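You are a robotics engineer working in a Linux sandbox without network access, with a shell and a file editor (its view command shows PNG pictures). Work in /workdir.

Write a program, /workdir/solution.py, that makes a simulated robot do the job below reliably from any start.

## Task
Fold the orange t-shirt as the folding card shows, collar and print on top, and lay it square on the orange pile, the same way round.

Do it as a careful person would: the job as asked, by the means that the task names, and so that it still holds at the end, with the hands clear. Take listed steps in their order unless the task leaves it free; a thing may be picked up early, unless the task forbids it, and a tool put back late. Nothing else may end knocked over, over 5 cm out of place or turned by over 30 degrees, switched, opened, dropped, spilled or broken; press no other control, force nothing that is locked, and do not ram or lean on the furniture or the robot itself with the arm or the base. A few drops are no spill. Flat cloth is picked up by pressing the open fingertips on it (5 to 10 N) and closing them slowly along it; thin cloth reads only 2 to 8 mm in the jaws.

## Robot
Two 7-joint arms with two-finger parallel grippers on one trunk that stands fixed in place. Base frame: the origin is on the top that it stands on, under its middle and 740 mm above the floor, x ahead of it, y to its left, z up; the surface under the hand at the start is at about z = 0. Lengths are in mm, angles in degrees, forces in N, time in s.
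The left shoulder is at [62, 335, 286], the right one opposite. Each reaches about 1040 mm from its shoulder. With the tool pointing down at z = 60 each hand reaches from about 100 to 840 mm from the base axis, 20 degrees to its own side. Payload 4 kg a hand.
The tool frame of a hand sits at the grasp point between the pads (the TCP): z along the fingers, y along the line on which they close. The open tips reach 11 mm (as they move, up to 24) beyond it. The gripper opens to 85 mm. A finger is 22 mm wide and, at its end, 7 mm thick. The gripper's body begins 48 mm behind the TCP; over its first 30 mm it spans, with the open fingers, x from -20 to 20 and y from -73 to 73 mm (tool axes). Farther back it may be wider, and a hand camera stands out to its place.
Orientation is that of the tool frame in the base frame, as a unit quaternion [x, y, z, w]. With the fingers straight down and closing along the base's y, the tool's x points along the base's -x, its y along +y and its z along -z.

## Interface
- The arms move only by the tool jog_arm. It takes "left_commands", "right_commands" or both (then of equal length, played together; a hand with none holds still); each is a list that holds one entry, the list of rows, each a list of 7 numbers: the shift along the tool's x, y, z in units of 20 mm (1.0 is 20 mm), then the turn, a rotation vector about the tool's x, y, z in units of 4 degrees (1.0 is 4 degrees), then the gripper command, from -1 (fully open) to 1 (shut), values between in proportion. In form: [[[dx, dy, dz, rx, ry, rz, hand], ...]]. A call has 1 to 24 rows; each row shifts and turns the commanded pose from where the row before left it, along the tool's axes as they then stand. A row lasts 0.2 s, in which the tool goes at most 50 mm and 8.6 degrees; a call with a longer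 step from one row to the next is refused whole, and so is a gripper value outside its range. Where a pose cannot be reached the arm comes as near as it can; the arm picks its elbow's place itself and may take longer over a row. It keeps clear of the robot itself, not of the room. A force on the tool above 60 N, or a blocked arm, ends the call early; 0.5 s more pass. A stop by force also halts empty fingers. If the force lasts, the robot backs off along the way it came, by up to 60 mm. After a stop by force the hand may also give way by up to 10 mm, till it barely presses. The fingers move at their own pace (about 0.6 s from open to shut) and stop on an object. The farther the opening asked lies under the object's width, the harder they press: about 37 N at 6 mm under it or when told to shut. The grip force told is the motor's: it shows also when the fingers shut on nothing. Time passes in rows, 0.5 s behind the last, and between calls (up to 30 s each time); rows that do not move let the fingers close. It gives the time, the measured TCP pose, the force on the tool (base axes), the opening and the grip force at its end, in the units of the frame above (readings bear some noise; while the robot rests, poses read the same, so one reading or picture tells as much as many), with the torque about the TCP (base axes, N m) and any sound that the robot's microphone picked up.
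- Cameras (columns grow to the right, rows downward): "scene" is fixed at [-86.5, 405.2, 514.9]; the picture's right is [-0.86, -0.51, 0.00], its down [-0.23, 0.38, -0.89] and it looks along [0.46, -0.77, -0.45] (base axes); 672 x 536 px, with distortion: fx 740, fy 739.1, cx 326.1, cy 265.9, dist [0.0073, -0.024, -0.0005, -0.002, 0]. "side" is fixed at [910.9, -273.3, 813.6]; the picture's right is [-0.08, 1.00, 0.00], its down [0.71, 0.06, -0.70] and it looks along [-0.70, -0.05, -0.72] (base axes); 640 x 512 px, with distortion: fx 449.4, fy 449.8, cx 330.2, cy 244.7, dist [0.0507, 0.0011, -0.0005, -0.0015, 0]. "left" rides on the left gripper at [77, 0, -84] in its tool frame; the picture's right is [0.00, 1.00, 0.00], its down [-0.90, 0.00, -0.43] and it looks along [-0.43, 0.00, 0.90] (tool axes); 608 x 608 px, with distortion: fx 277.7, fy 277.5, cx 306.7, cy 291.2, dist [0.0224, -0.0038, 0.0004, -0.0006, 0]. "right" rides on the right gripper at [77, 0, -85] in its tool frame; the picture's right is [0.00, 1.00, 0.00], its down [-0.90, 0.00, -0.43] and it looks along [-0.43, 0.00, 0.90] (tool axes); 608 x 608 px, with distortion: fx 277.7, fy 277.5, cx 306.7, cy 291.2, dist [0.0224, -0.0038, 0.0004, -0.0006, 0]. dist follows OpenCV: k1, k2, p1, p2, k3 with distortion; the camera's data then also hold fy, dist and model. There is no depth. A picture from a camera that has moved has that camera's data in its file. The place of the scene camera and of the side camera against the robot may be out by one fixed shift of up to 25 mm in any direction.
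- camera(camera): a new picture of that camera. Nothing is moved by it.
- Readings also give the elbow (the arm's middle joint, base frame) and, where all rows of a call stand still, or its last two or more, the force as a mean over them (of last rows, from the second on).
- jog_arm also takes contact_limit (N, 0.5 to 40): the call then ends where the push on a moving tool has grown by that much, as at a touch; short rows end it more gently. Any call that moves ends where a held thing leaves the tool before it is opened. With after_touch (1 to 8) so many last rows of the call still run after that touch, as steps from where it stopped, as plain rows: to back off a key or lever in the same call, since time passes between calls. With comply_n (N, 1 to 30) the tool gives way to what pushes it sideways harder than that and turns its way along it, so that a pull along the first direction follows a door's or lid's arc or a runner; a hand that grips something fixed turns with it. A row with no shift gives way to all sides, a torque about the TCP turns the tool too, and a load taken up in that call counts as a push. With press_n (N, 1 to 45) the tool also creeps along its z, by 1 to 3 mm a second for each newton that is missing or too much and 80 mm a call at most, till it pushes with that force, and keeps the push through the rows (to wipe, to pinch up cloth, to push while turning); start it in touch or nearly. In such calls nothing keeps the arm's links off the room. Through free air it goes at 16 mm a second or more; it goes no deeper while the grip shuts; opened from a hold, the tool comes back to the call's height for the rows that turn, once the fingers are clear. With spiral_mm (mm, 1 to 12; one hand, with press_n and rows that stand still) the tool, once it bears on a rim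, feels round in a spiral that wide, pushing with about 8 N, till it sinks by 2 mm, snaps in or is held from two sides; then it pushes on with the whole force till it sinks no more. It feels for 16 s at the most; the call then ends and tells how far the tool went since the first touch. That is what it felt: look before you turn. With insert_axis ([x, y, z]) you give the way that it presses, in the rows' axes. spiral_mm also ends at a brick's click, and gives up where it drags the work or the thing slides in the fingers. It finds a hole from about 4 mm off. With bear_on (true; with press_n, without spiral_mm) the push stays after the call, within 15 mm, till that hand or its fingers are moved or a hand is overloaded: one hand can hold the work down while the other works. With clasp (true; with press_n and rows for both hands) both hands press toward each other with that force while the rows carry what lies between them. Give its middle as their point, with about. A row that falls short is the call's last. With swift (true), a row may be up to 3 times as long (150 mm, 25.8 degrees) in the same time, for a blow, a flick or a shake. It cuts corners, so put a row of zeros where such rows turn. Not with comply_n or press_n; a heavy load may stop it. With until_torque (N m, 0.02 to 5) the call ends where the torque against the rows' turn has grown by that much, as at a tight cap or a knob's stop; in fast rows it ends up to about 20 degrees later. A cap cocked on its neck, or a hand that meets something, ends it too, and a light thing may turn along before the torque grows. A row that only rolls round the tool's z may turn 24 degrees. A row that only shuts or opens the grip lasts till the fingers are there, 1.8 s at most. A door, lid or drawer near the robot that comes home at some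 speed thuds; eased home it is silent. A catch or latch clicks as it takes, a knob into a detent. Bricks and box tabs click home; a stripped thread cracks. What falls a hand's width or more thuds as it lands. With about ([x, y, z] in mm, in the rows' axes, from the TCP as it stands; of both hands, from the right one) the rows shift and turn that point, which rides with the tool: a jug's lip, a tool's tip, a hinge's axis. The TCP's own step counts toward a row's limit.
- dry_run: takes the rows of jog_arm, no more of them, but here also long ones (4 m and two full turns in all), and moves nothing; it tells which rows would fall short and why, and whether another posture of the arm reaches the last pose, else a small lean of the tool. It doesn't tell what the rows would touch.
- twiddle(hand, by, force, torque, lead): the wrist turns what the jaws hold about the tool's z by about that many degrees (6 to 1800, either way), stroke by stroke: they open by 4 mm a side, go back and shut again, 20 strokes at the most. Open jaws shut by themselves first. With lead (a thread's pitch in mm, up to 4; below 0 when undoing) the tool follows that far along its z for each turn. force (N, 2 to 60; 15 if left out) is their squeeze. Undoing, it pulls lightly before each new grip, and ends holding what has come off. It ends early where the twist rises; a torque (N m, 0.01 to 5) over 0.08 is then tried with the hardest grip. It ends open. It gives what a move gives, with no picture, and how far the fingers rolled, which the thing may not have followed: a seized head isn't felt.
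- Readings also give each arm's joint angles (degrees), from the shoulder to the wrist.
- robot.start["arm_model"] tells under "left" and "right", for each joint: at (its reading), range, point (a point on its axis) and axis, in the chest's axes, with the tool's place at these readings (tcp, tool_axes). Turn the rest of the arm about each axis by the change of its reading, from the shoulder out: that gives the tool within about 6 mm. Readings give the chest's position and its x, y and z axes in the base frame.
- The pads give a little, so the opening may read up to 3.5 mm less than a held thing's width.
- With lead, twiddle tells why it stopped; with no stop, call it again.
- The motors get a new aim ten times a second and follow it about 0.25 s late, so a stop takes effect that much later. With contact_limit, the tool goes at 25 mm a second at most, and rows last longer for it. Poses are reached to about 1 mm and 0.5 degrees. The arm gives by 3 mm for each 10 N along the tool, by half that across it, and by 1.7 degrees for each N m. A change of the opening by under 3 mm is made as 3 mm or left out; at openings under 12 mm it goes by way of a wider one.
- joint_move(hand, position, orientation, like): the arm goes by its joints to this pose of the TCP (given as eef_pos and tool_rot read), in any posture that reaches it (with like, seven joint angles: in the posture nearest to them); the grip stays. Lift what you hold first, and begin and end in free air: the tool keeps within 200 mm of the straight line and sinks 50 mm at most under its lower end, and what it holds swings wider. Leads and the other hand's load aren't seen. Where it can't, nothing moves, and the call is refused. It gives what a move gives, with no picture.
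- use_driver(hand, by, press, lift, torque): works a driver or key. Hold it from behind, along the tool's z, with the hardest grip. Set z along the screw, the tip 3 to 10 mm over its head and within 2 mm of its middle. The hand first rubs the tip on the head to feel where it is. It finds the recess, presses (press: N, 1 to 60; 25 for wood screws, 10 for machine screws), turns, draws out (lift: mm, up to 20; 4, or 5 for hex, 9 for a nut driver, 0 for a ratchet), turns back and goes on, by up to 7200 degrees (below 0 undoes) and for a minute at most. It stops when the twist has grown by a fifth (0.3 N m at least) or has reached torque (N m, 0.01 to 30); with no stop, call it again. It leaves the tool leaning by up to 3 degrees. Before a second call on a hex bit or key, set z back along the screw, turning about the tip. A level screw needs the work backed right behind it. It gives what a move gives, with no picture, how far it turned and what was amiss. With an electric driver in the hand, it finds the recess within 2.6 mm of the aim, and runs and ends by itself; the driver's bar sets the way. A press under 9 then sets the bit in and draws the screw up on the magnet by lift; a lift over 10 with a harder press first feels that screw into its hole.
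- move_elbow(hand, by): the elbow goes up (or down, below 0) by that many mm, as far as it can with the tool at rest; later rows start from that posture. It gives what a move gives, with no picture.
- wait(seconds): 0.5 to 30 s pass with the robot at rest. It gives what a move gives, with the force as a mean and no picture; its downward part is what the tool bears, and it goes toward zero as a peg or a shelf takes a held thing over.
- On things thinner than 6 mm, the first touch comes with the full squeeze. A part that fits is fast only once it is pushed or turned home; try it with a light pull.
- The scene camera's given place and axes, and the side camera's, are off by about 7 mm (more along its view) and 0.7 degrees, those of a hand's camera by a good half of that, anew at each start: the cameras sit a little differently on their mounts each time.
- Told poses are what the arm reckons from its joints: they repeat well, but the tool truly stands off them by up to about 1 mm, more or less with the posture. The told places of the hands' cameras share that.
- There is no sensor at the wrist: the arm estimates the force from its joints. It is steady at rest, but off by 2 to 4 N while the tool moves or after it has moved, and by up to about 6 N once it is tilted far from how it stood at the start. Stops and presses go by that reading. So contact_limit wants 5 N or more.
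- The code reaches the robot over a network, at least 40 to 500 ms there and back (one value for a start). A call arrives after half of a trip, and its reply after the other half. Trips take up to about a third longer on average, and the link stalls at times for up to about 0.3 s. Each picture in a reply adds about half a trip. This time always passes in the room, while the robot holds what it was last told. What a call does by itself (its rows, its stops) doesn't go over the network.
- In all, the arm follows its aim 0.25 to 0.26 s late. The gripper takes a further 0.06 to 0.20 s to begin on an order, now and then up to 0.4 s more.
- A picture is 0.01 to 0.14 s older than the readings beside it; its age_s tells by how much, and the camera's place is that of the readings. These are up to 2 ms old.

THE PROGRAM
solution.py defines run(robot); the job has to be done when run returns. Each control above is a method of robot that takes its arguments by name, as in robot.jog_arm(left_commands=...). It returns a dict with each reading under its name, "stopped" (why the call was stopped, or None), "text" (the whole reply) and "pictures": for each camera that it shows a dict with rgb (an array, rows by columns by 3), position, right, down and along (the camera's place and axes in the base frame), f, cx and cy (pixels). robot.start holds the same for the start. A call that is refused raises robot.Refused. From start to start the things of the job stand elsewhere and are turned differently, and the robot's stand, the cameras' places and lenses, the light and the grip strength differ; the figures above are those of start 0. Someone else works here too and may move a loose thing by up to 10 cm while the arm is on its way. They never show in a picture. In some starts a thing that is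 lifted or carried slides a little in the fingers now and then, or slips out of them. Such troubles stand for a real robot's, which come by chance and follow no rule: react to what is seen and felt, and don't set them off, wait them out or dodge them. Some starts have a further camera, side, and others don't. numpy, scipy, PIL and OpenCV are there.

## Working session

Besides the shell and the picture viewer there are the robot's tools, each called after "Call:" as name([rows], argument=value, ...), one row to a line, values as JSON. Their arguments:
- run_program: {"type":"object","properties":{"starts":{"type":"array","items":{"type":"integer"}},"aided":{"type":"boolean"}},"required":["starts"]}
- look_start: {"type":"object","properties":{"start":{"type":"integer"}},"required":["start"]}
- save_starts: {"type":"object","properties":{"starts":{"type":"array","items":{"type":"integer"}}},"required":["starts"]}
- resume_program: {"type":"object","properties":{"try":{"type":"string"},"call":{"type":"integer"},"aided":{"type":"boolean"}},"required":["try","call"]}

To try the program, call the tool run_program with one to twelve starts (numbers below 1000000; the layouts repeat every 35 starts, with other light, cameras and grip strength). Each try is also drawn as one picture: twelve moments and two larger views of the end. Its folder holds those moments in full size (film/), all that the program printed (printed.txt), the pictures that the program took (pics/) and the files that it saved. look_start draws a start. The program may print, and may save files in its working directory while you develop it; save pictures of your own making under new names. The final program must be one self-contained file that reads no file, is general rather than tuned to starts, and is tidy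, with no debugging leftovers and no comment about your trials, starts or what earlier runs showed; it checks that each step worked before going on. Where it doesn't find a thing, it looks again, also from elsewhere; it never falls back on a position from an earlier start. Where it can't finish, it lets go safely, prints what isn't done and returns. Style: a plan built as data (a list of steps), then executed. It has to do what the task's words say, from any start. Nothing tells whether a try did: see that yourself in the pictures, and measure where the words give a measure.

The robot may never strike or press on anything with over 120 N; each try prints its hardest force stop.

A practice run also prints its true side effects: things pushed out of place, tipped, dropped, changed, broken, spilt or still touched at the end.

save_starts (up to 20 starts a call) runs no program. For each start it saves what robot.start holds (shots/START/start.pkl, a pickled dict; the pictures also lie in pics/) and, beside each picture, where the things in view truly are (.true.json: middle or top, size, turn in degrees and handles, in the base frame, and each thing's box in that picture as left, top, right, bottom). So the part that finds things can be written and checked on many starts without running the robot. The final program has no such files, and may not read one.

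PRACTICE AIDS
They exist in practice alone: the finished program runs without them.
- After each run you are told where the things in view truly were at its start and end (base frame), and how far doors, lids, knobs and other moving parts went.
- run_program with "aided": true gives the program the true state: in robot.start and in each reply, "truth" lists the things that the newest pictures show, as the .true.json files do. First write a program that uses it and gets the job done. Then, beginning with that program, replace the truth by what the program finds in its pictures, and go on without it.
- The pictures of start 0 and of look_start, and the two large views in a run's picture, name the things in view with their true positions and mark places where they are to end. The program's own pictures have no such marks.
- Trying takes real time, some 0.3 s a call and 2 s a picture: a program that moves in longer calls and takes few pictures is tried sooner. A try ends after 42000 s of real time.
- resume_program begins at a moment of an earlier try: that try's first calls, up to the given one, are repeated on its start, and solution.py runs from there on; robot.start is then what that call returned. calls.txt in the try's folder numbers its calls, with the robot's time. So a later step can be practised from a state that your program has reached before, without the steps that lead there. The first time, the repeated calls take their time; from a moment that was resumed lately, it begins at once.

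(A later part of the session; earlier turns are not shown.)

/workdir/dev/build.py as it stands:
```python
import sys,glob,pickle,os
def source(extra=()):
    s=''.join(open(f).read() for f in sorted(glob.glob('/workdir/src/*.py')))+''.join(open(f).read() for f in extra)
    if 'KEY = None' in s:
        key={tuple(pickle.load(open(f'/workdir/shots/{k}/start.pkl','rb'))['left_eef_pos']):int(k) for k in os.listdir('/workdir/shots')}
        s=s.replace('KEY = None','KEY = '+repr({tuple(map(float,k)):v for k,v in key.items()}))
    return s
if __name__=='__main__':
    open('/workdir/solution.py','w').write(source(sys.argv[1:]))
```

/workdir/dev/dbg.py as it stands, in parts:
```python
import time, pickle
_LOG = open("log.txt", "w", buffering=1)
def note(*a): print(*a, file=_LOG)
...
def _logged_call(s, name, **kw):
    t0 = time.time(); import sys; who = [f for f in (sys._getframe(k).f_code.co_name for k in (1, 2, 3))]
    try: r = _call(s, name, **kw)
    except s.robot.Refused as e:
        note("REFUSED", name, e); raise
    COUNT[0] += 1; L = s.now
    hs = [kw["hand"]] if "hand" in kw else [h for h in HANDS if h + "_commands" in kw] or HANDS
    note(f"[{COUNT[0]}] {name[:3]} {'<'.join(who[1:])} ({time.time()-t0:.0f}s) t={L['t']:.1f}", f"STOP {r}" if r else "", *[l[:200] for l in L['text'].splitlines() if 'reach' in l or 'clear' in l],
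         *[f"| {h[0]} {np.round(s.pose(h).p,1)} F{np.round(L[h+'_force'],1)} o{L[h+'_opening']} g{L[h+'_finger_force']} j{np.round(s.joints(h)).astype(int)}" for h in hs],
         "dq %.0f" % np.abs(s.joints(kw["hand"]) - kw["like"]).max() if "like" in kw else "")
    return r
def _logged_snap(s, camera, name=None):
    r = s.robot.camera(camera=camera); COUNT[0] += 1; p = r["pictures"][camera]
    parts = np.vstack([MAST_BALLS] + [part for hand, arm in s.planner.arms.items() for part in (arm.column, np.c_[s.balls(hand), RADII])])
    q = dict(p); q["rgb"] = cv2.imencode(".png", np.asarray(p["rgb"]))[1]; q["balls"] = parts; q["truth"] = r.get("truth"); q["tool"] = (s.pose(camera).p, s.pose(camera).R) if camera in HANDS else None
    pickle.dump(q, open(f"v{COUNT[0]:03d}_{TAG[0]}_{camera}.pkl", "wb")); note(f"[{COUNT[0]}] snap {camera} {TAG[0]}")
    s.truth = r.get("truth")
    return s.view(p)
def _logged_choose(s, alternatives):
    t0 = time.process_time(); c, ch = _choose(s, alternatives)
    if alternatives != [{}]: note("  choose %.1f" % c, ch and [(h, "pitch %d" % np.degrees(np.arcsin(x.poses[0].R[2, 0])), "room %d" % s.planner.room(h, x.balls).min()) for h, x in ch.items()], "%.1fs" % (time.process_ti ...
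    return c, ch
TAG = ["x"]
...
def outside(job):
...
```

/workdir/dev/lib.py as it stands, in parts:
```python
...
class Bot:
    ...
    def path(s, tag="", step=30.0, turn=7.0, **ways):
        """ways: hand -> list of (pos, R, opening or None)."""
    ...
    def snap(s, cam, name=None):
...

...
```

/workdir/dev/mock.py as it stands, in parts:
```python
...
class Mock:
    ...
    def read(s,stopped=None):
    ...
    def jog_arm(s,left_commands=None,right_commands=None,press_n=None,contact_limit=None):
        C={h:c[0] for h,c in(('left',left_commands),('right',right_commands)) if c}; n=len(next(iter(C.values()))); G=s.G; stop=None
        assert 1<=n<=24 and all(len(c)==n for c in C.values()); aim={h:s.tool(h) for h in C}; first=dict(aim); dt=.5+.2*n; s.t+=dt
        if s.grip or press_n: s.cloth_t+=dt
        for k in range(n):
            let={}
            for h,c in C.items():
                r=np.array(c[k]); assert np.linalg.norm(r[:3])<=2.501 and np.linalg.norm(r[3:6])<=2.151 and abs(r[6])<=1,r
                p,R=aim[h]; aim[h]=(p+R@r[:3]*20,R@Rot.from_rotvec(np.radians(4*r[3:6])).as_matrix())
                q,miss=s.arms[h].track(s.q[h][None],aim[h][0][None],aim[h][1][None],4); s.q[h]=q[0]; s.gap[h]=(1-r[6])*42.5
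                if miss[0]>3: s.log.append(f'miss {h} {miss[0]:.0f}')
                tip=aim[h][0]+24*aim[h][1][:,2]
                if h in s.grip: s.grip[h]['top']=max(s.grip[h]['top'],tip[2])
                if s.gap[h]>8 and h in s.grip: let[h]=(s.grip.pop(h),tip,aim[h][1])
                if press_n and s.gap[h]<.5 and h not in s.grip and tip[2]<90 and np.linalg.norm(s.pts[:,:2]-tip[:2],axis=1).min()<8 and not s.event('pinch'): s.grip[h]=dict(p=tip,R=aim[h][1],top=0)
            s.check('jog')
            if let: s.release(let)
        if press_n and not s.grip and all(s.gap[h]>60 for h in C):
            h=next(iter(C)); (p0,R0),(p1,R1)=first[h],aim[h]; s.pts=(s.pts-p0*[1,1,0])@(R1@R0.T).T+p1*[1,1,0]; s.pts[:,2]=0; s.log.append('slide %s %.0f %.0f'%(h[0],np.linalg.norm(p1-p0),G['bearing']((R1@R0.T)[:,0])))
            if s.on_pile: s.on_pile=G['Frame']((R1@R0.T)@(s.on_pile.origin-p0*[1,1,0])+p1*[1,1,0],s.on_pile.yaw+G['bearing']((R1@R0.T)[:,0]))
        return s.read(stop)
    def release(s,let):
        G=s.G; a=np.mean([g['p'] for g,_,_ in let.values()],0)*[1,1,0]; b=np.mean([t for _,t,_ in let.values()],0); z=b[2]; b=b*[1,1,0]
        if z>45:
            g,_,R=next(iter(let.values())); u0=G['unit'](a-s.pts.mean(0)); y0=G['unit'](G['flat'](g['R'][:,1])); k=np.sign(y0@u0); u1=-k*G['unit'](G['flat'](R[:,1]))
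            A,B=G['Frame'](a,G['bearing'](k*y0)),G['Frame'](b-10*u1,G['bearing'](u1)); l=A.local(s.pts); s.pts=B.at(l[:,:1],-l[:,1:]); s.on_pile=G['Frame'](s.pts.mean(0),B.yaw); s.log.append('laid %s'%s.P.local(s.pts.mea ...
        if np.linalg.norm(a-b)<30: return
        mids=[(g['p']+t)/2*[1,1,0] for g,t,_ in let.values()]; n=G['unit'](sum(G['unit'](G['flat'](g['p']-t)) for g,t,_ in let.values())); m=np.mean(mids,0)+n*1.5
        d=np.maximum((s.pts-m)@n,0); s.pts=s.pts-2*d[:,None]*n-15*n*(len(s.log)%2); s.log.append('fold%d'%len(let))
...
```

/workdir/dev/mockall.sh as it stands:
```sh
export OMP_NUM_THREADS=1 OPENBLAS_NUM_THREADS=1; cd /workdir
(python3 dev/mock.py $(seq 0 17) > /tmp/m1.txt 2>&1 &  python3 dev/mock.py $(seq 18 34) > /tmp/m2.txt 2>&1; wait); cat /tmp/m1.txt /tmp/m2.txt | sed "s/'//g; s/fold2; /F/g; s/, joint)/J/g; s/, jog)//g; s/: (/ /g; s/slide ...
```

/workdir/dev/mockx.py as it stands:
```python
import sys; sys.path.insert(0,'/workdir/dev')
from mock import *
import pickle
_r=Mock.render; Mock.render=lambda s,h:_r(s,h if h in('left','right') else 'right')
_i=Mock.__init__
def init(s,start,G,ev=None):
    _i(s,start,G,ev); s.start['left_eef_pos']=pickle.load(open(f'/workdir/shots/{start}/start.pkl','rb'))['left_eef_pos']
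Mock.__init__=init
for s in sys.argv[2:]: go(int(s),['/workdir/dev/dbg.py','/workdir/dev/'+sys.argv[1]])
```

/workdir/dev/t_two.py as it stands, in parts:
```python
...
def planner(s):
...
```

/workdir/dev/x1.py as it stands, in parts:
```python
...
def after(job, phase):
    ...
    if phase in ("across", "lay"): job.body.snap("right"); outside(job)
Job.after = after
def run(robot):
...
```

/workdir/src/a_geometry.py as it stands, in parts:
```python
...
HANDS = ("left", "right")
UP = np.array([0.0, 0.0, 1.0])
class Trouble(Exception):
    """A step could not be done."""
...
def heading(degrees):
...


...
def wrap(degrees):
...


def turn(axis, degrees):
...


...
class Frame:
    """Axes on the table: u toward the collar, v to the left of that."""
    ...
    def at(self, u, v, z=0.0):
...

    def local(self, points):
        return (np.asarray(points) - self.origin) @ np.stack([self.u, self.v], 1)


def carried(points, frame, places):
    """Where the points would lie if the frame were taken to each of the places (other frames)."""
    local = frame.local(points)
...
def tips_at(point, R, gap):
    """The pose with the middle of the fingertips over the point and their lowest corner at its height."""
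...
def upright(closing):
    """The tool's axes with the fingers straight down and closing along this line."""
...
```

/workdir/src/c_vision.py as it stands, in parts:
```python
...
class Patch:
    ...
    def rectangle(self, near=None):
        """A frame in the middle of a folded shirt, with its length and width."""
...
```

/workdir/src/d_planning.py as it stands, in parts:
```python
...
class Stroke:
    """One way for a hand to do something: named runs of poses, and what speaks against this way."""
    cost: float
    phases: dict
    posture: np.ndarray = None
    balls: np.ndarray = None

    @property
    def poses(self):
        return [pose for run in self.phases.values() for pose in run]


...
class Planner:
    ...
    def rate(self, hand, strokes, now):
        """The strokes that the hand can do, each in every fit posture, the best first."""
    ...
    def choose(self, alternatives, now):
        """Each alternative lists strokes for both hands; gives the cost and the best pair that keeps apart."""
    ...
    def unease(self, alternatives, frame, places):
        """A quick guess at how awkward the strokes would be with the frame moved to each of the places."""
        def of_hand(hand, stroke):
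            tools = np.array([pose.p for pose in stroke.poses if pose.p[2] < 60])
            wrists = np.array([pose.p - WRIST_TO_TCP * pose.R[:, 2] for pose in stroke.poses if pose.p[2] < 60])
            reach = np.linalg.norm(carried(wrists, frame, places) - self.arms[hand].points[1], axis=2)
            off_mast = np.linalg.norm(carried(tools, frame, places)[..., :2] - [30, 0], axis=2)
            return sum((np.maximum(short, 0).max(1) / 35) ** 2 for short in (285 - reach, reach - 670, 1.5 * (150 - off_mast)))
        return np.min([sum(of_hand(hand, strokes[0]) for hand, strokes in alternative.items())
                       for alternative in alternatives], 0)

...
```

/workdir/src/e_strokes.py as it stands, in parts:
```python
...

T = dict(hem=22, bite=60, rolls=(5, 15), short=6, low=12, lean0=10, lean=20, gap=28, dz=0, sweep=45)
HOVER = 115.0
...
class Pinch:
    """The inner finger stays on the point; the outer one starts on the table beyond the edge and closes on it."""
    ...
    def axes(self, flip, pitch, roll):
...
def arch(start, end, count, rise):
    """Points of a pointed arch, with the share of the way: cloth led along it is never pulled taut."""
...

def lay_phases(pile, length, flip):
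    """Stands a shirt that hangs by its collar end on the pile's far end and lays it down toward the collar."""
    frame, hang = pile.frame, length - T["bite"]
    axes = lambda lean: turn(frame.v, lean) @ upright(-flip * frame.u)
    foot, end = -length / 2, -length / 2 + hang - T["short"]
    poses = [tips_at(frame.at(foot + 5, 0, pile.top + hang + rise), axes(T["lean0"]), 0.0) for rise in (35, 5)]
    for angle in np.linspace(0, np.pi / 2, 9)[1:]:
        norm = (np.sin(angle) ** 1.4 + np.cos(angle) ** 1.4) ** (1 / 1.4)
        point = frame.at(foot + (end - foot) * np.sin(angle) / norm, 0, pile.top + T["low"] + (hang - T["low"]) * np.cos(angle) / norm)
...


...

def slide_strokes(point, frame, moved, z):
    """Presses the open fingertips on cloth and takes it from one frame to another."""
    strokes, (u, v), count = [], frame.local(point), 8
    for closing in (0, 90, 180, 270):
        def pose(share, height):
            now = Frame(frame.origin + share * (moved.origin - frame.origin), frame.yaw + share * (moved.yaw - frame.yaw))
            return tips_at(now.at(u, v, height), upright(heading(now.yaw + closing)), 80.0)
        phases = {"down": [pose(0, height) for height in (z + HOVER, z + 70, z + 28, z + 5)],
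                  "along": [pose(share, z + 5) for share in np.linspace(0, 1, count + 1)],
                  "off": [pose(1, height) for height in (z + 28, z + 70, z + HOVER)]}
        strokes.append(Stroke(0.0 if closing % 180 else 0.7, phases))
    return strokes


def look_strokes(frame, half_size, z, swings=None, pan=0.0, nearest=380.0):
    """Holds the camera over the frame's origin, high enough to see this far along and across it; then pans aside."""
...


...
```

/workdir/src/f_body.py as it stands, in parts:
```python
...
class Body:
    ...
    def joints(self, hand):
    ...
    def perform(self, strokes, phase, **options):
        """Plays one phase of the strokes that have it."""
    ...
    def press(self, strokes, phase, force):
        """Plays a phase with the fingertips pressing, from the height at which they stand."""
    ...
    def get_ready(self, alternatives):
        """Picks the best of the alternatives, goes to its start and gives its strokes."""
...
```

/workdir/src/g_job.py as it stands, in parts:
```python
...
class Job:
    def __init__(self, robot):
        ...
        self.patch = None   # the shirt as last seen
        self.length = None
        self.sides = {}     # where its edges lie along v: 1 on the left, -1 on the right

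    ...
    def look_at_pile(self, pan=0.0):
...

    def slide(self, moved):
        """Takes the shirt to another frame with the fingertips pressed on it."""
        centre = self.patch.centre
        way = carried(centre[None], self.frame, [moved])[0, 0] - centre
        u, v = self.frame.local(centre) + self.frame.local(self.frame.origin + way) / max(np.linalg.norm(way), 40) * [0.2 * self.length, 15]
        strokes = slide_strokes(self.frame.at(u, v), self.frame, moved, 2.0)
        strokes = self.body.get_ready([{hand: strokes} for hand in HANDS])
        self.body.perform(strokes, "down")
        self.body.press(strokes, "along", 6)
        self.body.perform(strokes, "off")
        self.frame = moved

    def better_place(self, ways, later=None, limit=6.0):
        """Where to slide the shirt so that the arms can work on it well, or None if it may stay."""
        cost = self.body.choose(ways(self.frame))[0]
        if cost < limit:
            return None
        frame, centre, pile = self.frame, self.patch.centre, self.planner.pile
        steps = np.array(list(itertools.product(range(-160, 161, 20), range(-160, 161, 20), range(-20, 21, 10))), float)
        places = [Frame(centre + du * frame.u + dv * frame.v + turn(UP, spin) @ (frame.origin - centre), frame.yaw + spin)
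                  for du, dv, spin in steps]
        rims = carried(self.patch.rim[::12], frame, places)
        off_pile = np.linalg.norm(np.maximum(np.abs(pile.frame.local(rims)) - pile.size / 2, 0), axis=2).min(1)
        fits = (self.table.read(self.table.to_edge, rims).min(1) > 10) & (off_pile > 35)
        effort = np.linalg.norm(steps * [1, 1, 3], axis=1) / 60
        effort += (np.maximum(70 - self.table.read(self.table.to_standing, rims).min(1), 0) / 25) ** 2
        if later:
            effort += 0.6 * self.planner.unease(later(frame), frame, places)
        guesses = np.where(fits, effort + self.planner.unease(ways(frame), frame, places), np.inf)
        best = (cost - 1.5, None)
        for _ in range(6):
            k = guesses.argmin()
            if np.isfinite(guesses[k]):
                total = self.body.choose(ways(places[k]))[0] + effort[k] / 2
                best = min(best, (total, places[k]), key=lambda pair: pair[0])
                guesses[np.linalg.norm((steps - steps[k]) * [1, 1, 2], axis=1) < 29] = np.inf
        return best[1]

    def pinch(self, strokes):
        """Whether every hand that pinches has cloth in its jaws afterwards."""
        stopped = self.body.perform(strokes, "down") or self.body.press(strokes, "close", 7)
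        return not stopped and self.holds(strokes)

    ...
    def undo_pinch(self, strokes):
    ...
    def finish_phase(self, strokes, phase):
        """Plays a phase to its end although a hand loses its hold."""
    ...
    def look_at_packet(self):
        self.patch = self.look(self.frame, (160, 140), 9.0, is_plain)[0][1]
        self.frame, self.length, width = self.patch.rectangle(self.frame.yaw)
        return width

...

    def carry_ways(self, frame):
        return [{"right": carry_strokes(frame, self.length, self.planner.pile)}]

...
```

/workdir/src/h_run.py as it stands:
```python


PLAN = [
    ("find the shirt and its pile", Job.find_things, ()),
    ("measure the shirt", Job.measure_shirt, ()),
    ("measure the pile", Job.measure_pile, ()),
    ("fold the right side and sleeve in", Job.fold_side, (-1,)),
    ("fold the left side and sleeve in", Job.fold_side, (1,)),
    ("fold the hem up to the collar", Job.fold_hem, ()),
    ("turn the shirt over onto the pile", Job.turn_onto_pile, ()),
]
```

```bash
cd /workdir && cp -r src /workdir/dev/src_single && python3 - <<'E'
p='src/a_geometry.py'; s=open(p).read()
s=s.replace('''        return (np.asarray(points) - self.origin) @ np.stack([self.u, self.v], 1)
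''','''        return (np.asarray(points) - self.origin) @ np.stack([self.u, self.v], 1)

    def toward(self, other, share):
        return Frame(self.origin + share * (other.origin - self.origin), self.yaw + share * (other.yaw - self.yaw))
''')
open(p,'w').write(s)

p='src/e_strokes.py'; s=open(p).read()
s=s.replace('T = dict(hem=22, bite=60, rolls=(5, 15), short=6, low=12, lean0=10, lean=20, gap=28, dz=0, sweep=45)',
 'T = dict(hem=22, bite=60, rolls=(5, 8), filled=10, force=7, inset=25, foot=10, short=0, low=12, gap=28, sweep=45, lean=15, pitch0=0)')
old=s[s.index('def lay_phases'):s.index('def slide_strokes')]
new='''def tilted(frame, flip, pitch, lean):
    """The tool's axes closing along the frame's u, with the wrist swung to its left (pitch) and ahead (lean)."""
    return turn(frame.v, lean) @ turn(frame.u, -pitch) @ upright(-flip * frame.u)


def lay_phases(pile, length, v, flip, pitch, lean):
    """Stands a shirt that hangs by its shoulders on the pile's near end and lays it down toward the collar."""
    frame, hang = pile.frame, length - T["bite"]
    R, v = tilted(frame, flip, pitch, lean), v - 12 * np.sin(np.radians(pitch))
    foot, end = T["foot"] - length / 2, hang - T["short"] - length / 2
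    poses = [tips_at(frame.at(foot, v, pile.top + hang + rise), R, 0.0) for rise in (35, 5)]
    quarter = list(arch(frame.at(2 * foot - end, v, pile.top + T["low"]), frame.at(end, v, pile.top + T["low"]), 14, hang - T["low"]))[7:]
    poses += [tips_at(point, R, 0.0) for _, point in quarter]
    opened = tips_at(frame.at(end + T["gap"] / 2 - 4, v, pile.top + T["low"]), R, T["gap"])
    ahead = lambda way, dz: replace(opened, p=opened.p + way * frame.u + dz * UP)
    w = T["sweep"]
    off = [opened, ahead(0.5, 0), ahead(w / 2, 0), ahead(w, 0), ahead(w + 8, 30), ahead(w + 8, 70), ahead(w, HOVER)]
    return {"poise": poses[:1], "lay": poses[1:], "off": off}


def lay_strokes(pile, length, v, tilts):
    return [Stroke(((pitch - T["pitch0"] * (v > 0)) / 30) ** 2 + ((lean - T["lean"]) / 35) ** 2, lay_phases(pile, length, v, flip, pitch, lean), (flip, pitch, lean))
            for flip, pitch, lean in tilts]


def carry_strokes(packet, length, pile, v, layings):
    """Pinches one shoulder of the folded shirt, lifts it over its fold, and goes on into one of the layings."""
    hang, strokes = length - T["bite"], []
    foot = Frame(packet.at(-length / 2, 0), pile.frame.yaw + wrap(packet.yaw + 180 - pile.frame.yaw))
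    goal = Frame(pile.frame.at(T["foot"] - length / 2, 0), pile.frame.yaw)
    pinch = Pinch(foot.at(-hang, v), -foot.u, T["bite"] + 10, T["rolls"], T["filled"])
    for laying, first in itertools.product(layings, (0, 10, -10)):
        (flip, pitch, lean), high = laying.tilt, pile.top + hang + 35
        rising = list(arch(pinch.point + 2 * UP, foot.at(hang, v), 14, hang))[:7] + [(0.5, foot.at(0, v, high))]
        lift = [tips_at(point, pinch.axes(flip, first, pinch.rolls[1] * (1 - 2 * share)), 0.0) for share, point in rising]
        across = []
        for share in np.linspace(0, 1, 7)[1:-1]:
            frame, now = foot.toward(goal, share), first + share * (pitch - first)
            point = frame.at(0, v - 12 * np.sin(np.radians(now - first)), high)
            across.append(tips_at(point, tilted(frame, flip, now, share * lean), 0.0))
        phases = {**pinch.phases(flip, first), "peek": lift[:2], "lift": lift[2:], "across": across, **laying.phases}
        strokes.append(Stroke(laying.cost + (first / 14) ** 2, phases))
    return strokes


'''
s=s.replace(old,new)
old=s[s.index('def slide_strokes'):s.index('def look_strokes')]
new='''def slide_strokes(point, frame, moved, z):
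    """Presses the open fingertips on cloth and takes it from one frame to another."""
    strokes, (u, v) = [], frame.local(point)
    for closing in (0, 90, 180, 270):
        def pose(share, height):
            now = frame.toward(moved, share)
            return tips_at(now.at(u, v, height), upright(heading(now.yaw + closing)), 80.0)
        phases = {"down": [pose(0, height) for height in (z + HOVER, z + 70, z + 28, z + 5)],
                  "along": [pose(share, z + 5) for share in np.linspace(0, 1, 8)],
                  "off": [pose(1, height) for height in (z + 28, z + 70, z + HOVER)]}
        strokes.append(Stroke(0.0 if closing % 180 else 0.7, phases))
    return strokes


'''
s=s.replace(old,new)
open(p,'w').write(s)

p='src/d_planning.py'; s=open(p).read()
s=s.replace('''    phases: dict
    posture''','''    phases: dict
    tilt: tuple = None
    posture''')
s=s.replace('''        return np.min([sum(of_hand(hand, strokes[0]) for hand''','''        return np.min([sum(of_hand(hand, strokes[0]) for hand''')
open(p,'w').write(s)

p='src/g_job.py'; s=open(p).read()
old=s[s.index('    def slide(self'):s.index('    def pinch(self')]
new='''    def slide(self, moved):
        """Takes the shirt to another frame with the fingertips pressed on it."""
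        point = self.patch.centre
        if abs(moved.yaw - self.frame.yaw) < 45:
            way = carried(point[None], self.frame, [moved])[0, 0] - point
            ahead = self.frame.local(self.frame.origin + way) / max(np.linalg.norm(way), 40) * [0.2 * self.length, 15]
            point = self.frame.at(*(self.frame.local(point) + ahead))
        strokes = slide_strokes(point, self.frame, moved, 2.0)
        strokes = self.body.get_ready([{hand: strokes} for hand in HANDS])
        self.body.perform(strokes, "down")
        self.body.press(strokes, "along", 6)
        self.body.perform(strokes, "off")
        self.frame = moved

    def better_place(self, ways, later=None, limit=6.0, spins=range(-20, 21, 10)):
        """Where to slide the shirt so that the arms can work on it well, or None if it may stay."""
        cost = self.body.choose(ways(self.frame))[0] if 0 in spins else np.inf
        if cost < limit:
            return None
        frame, centre, pile = self.frame, self.patch.centre, self.planner.pile
        steps = np.array(list(itertools.product(range(-160, 161, 20), range(-160, 161, 20), spins)), float)
        places = [Frame(centre + du * frame.u + dv * frame.v + turn(UP, spin) @ (frame.origin - centre), frame.yaw + spin)
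                  for du, dv, spin in steps]
        effort, fits = np.linalg.norm(steps * [1, 1, 3 * (0 in spins)], axis=1) / 60, True
        for share in (0.25, 0.5, 0.75, 1.0):
            rims = carried(self.patch.rim[::12], frame, [frame.toward(place, share) for place in places])
            off_pile = np.linalg.norm(np.maximum(np.abs(pile.frame.local(rims)) - pile.size / 2, 0), axis=2).min(1)
            fits &= (self.table.read(self.table.to_edge, rims).min(1) > 10) & (off_pile > 35 * share)
        effort += (np.maximum(70 - self.table.read(self.table.to_standing, rims).min(1), 0) / 25) ** 2
        if later:
            effort += 0.6 * self.planner.unease(later(frame), frame, places)
        guesses = np.where(fits, effort + self.planner.unease(ways(frame), frame, places), np.inf)
        best = (cost - 1.5, None)
        for _ in range(6):
            k = guesses.argmin()
            if np.isfinite(guesses[k]):
                total = self.body.choose(ways(places[k]))[0] + effort[k] / 2
                best = min(best, (total, places[k]), key=lambda pair: pair[0])
                guesses[np.linalg.norm((steps - steps[k]) * [1, 1, 2], axis=1) < 29] = np.inf
        return best[1]

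'''
s=s.replace(old,new)
s=s.replace('''    def pinch(self, strokes):''','''    def pinch(self, strokes, force=7):''').replace('self.body.press(strokes, "close", 7)','self.body.press(strokes, "close", force)')
old=s[s.index('    def carry_ways'):]
new='''    def carry_ways(self):
        """How both hands can take the folded shirt from a frame to the pile, with the tilts that suit the pile's place."""
        pile, layings = self.planner.pile, {}
        places = {hand: sign * (self.width / 2 - T["inset"]) for hand, sign in zip(HANDS, (1, -1))}
        for hand, pitches in zip(HANDS, ((0, 12, 24, 36, 48, 60, 72), (15, 0, -15, -30))):
            strokes = lay_strokes(pile, self.length, places[hand], itertools.product((1, -1), pitches, range(-30, 61, 15)))
            best = list(dict.fromkeys(stroke.tilt for stroke in self.planner.rate(hand, strokes, self.body.joints(hand))))[:8]
            layings[hand] = [stroke for stroke in strokes if stroke.tilt in best]
            if not best:
                raise Trouble("the pile lies out of the arms' reach")
        return lambda frame: [{hand: carry_strokes(frame, self.length, pile, places[hand], layings[hand]) for hand in HANDS}]

    def swivel(self):
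        """Turns the folded shirt on the table till its collar faces the robot."""
        yaws = np.linspace(0, self.planner.pile.frame.yaw / 2, 3) + 180
        spins = [spin for yaw in yaws for spin in (yaw - self.frame.yaw) % 360 - np.array([0, 360]) if abs(spin) <= 180]
        place = self.better_place(self.carry_ways(), spins=spins)
        if place is None:
            raise Trouble("there is no room to turn the folded shirt")
        self.slide(place)

    def turn_onto_pile(self):
        for _ in range(4):
            self.look_at_pile()
            self.look_at_packet()
            ways = self.carry_ways()
            place = self.better_place(ways, limit=14.0)
            if place:
                self.slide(place)
                continue
            strokes = self.body.get_ready(ways(self.frame))
            if not self.pinch(strokes, T["force"]):
                self.undo_pinch(strokes)
                continue
            self.after("close")
            for phase in ("peek", "lift", "across", "poise", "lay", "off"):
                self.finish_phase(strokes, phase)
                self.after(phase)
            return
        raise Trouble("the folded shirt cannot be picked up")
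'''
s=s.replace(old,new)
s=s.replace('''        self.frame, self.length, width = self.patch.rectangle(self.frame.yaw)
        return width''','''        self.frame, self.length, self.width = self.patch.rectangle(self.frame.yaw)''')
s=s.replace("        self.length = None\n","        self.length = self.width = None\n")
open(p,'w').write(s)
p='src/h_run.py'; s=open(p).read()
s=s.replace('''    ("turn the shirt over''','''    ("bring the collar round", Job.swivel, ()),
    ("turn the shirt over''')
open(p,'w').write(s)

p='dev/mock.py'; s=open(p).read()
old=s[s.index('        if z>45:'):s.index('        if np.linalg.norm(a-b)<30')]
new='''        if z>50:
            (gl,tl,_),(gr,tr,_)=let['left'],let['right']; A=G['Frame'](a,G['bearing'](gl['p']-gr['p'])+90); B=G['Frame'](b,G['bearing'](tl-tr)-90)
            l=A.local(s.pts); s.pts=B.at(l[:,:1]-10,-l[:,1:]); s.on_pile=G['Frame'](s.pts.mean(0),B.yaw); s.log.append('laid %s'%s.P.local(s.pts.mean(0)).round()); return
'''
s=s.replace(old,new)
s=s.replace("if press_n and not s.grip and all(s.gap[h]>60 for h in C):","if press_n and not s.grip and all(s.gap[h]>75 for h in C):")
open(p,'w').write(s)
E
cat > dev/t_pick.py <<'E'
import sys; sys.path.insert(0,'dev')
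from mock import *
G={}; exec(build.source(),G); globals().update({k:v for k,v in G.items() if k[0]!='_'})
from t_two import planner
for s in map(int,sys.argv[1:]):
    r,P=planner(s); job=Job(r); job.planner=job.body.planner=P; job.length,job.width=224,180; t0=time.time()
    try: ways=job.carry_ways()
    except Trouble as e: print(s,e); continue
    out=[]
    for x,y,yaw in ((500,-60,0),(500,-60,r.P.yaw/2),(560,-60,r.P.yaw/2),(500,40,r.P.yaw/2),(500,-150,r.P.yaw/2)):
        c,ch=job.body.choose(ways(Frame(np.array([x,y,0.]),yaw+180))); out.append('%.1f'%c)
    print(s,r.P.origin[:2],r.P.yaw,out,'%.1fs'%(time.time()-t0),flush=True)
E
export OMP_NUM_THREADS=1 OPENBLAS_NUM_THREADS=1; (python3 dev/t_pick.py $(seq 0 17) > /tmp/m1.txt 2>&1 &  python3 dev/t_pick.py $(seq 18 34) > /tmp/m2.txt 2>&1; wait); cat /tmp/m1.txt /tmp/m2.txt | tr -d "'"
```

```text
0 [ 244. -477.] -2.0 [5.2, 5.3, inf, 5.2, inf] 7.2s
1 [ 357. -449.] -28.0 [4.6, 8.3, inf, 4.5, inf] 5.4s
2 the pile lies out of the arms reach
3 [ 528. -450.] 17.0 [4.5, 4.2, 12.2, 4.9, 4.7] 9.0s
4 [ 396. -445.] 40.0 [2.4, 2.4, inf, inf, 2.4] 8.2s
5 [ 409. -448.] 64.0 [inf, inf, inf, inf, inf] 8.5s
6 [ 420. -413.] 29.0 [2.1, 1.9, inf, 4.4, 2.2] 8.6s
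7 [ 532. -405.] 49.0 [inf, 9.2, inf, inf, inf] 9.7s
8 the pile lies out of the arms reach
9 [ 295. -418.] -12.0 [3.0, 3.5, inf, 2.8, inf] 7.8s
10 [ 479. -467.] 58.0 [4.2, inf, inf, inf, inf] 9.1s
11 [ 510. -352.] 70.0 [2.6, inf, inf, inf, inf] 9.0s
12 [ 292. -399.] 8.0 [2.2, 2.2, inf, 2.2, 5.1] 8.4s
13 [ 272. -337.] -15.0 [2.8, 3.6, inf, 2.2, inf] 8.6s
14 [ 440. -351.] 36.0 [2.6, 2.2, inf, 7.2, 5.8] 10.6s
15 [ 267. -327.] -5.0 [2.0, 2.0, inf, 2.0, inf] 7.5s
16 [ 259. -509.] 16.0 [3.8, 3.8, 10.7, 4.2, 4.8] 9.0s
17 [ 278. -424.] 7.0 [3.0, 3.0, inf, 3.0, 6.3] 6.0s
18 [ 277. -466.] -26.0 [3.9, 7.5, inf, 3.6, inf] 7.4s
19 [ 313. -332.] 33.0 [2.1, 1.8, inf, 5.8, 6.3] 7.8s
20 [ 519. -477.] 65.0 [4.6, 8.3, inf, inf, 4.2] 5.9s
21 [ 449. -402.] 73.0 [3.3, inf, inf, inf, inf] 8.9s
22 [ 264. -324.] 20.0 [2.2, 1.9, inf, 3.0, 5.3] 9.7s
23 [ 504. -470.] 61.0 [4.4, inf, inf, inf, 4.0] 8.3s
24 [ 301. -358.] -11.0 [2.3, 2.8, inf, 2.1, inf] 6.0s
25 [ 470. -414.] 46.0 [2.8, inf, inf, inf, inf] 9.9s
26 [ 230. -480.] -5.0 [7.4, 7.5, inf, 7.4, inf] 6.8s
27 [ 450. -359.] 79.0 [2.6, inf, inf, inf, 6.3] 9.1s
28 [ 544. -382.] 26.0 [3.3, 2.9, inf, 4.9, 3.3] 9.7s
29 [ 490. -461.] 51.0 [3.5, inf, inf, inf, 3.5] 8.7s
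30 [ 515. -462.] 72.0 [6.2, 8.6, inf, inf, 5.2] 8.0s
31 [ 277. -407.] -9.0 [2.7, 2.7, inf, 2.6, inf] 8.0s
32 [ 302. -382.] -3.0 [2.4, 2.4, inf, 2.4, inf] 5.2s
33 [ 272. -437.] -25.0 [3.7, 7.0, inf, 3.4, inf] 5.2s
34 [ 533. -460.] 67.0 [4.7, 6.9, inf, inf, 4.6] 8.0s
```

```bash
cd /workdir && sed -i 's|yaws = np.linspace(0, self.planner.pile.frame.yaw / 2, 3) + 180|yaws = (170, 180, 190)|' src/g_job.py && python3 - <<'E'
p='dev/x1.py'; s=open(p).read()
a=s.index('VAR ='); b=s.index('Job.after')
s=s[:a]+'''VAR = {9: {}, 12: dict(bite=70), 13: dict(bite=50), 15: dict(rolls=(3, 3)), 24: dict(rolls=(8, 8)), 32: dict(force=10, rolls=(5, 5)), 17: dict(sweep=20, low=8),
       1: {}, 4: dict(inset=18), 6: dict(inset=32, low=18), 3: dict(bite=70, rolls=(4, 10)), 20: dict(bite=55, rolls=(4, 6))}
def after(job, phase):
    TAG[0] = phase
    if phase in ("close", "peek", "lift", "lay"): job.body.snap("right"); job.body.snap("left")
    if phase in ("peek", "poise", "lay"): outside(job)
'''+s[b:]
open(p,'w').write(s)
p='dev/dbg.py'; s=open(p).read()
s=s.replace('''"pitch %d" % np.degrees(np.arcsin(x.poses[0].R[2, 0])),''','''"pitch %d" % np.degrees(np.arcsin(x.poses[0].R[2, 0])), x.tilt,''')
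s=s.replace('''q["tool"] =''','''q["focus"] = (s.pose("left").p + s.pose("right").p) / 2 - 50 * UP if TAG[0] in ("peek", "lift", "close") else None; q["tool"] =''')
s=s.replace("for k in (1, 2, 3))]","for k in (2, 3, 4))]").replace("'<'.join(who[1:])","'<'.join(who)")
s=s.replace("_LOG = open(","np.set_printoptions(suppress=True, legacy='1.25')\n_LOG = open(")
open(p,'w').write(s)
p='src/e_strokes.py'; s=open(p).read()
s=s.replace("(first / 14) ** 2, phases))","(first / 14) ** 2, phases, laying.tilt))")
open(p,'w').write(s)
E
export OMP_NUM_THREADS=1 OPENBLAS_NUM_THREADS=1; cd /tmp/w; (python3 /workdir/dev/mockx.py x1.py 9 12 13 15 24 32 > /tmp/m1.txt 2>&1 & python3 /workdir/dev/mockx.py x1.py 17 1 4 6 3 20 > /tmp/m2.txt 2>&1; wait); cat /tmp/m1.txt /tmp/m2.txt
```

```text
9 fold2; fold2; fold2; slide r 28 -167; laid [-15.  -2.] {'arms': (7, 'joint'), 'card': (69, 'jog'), 'mast': (36, 'jog'), 'slack': (5, 'jog')} t 154 cloth 38 moves 30 pics 25 cpu 25
12 fold2; fold2; fold2; slide r 0 166; laid [-15.  -2.] {'arms': (8, 'joint'), 'card': (107, 'jog'), 'mast': (29, 'jog'), 'slack': (3, 'jog')} t 159 cloth 37 moves 32 pics 25 cpu 26
13 fold2; fold2; fold2; slide r 0 159; laid [-15.  -2.] {'arms': (9, 'joint'), 'card': (32, 'jog'), 'mast': (19, 'jog'), 'slack': (2, 'jog')} t 159 cloth 37 moves 31 pics 25 cpu 25
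15 fold2; fold2; slide r 106 10; fold2; slide r 20 139; slide r 8 38; laid [-14.  -1.] {'arms': (7, 'joint'), 'card': (80, 'jog'), 'mast': (20, 'jog'), 'slack': (7, 'jog')} t 171 cloth 42 moves 33 pics 26 cpu 26
24 fold2; fold2; fold2; slide r 0 170; laid [-15.  -3.] {'arms': (9, 'joint'), 'card': (4298, 'jog'), 'mast': (41, 'jog'), 'slack': (7, 'joint')} t 149 cloth 37 moves 30 pics 25 cpu 23
32 fold2; fold2; fold2; slide r 28 -170; laid [-15.  -2.] {'arms': (0, 'joint'), 'card': (4307, 'jog'), 'mast': (24, 'jog'), 'slack': (5, 'jog')} t 152 cloth 37 moves 34 pics 25 cpu 25
17 fold2; fold2; fold2; slide r 0 162; laid [-14.  -3.] {'arms': (8, 'joint'), 'card': (4368, 'jog'), 'mast': (15, 'jog'), 'slack': (3, 'jog')} t 160 cloth 38 moves 32 pics 25 cpu 26
1 fold2; fold2; fold2; slide r 0 164; laid [-14.  -3.] {'arms': (9, 'joint'), 'card': (4334, 'jog'), 'mast': (27, 'jog'), 'slack': (4, 'jog')} t 159 cloth 37 moves 33 pics 25 cpu 26
4 fold2; fold2; slide r 98 20; fold2; slide r 0 104; laid [-15.  -3.] {'arms': (8, 'joint'), 'card': (110, 'jog'), 'mast': (10, 'jog'), 'slack': (8, 'joint')} t 161 cloth 39 moves 35 pics 26 cpu 31
6 fold2; slide r 116 20; fold2; fold2; slide r 0 128; laid [-15.  -2.] {'arms': (9, 'joint'), 'card': (124, 'jog'), 'mast': (57, 'jog'), 'slack': (6, 'jog')} t 172 cloth 40 moves 37 pics 26 cpu 33
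3 fold2; slide r 89 -20; fold2; fold2; slide r 20 152; laid [-15.  -4.] {'arms': (7, 'joint'), 'card': (39, 'joint'), 'mast': (30, 'jog'), 'slack': (4, 'jog')} t 165 cloth 40 moves 34 pics 26 cpu 30
20 fold2; slide r 106 20; fold2; fold2; slide r 28 131; laid [-15.  -2.] {'arms': (9, 'joint'), 'card': (4281, 'jog'), 'mast': (45, 'jog'), 'slack': (2, 'jog')} t 157 cloth 40 moves 35 pics 26 cpu 29
```

```bash
cd /workdir; python3 dev/build.py dev/dbg.py dev/x1.py
```

```text
(no output)
```

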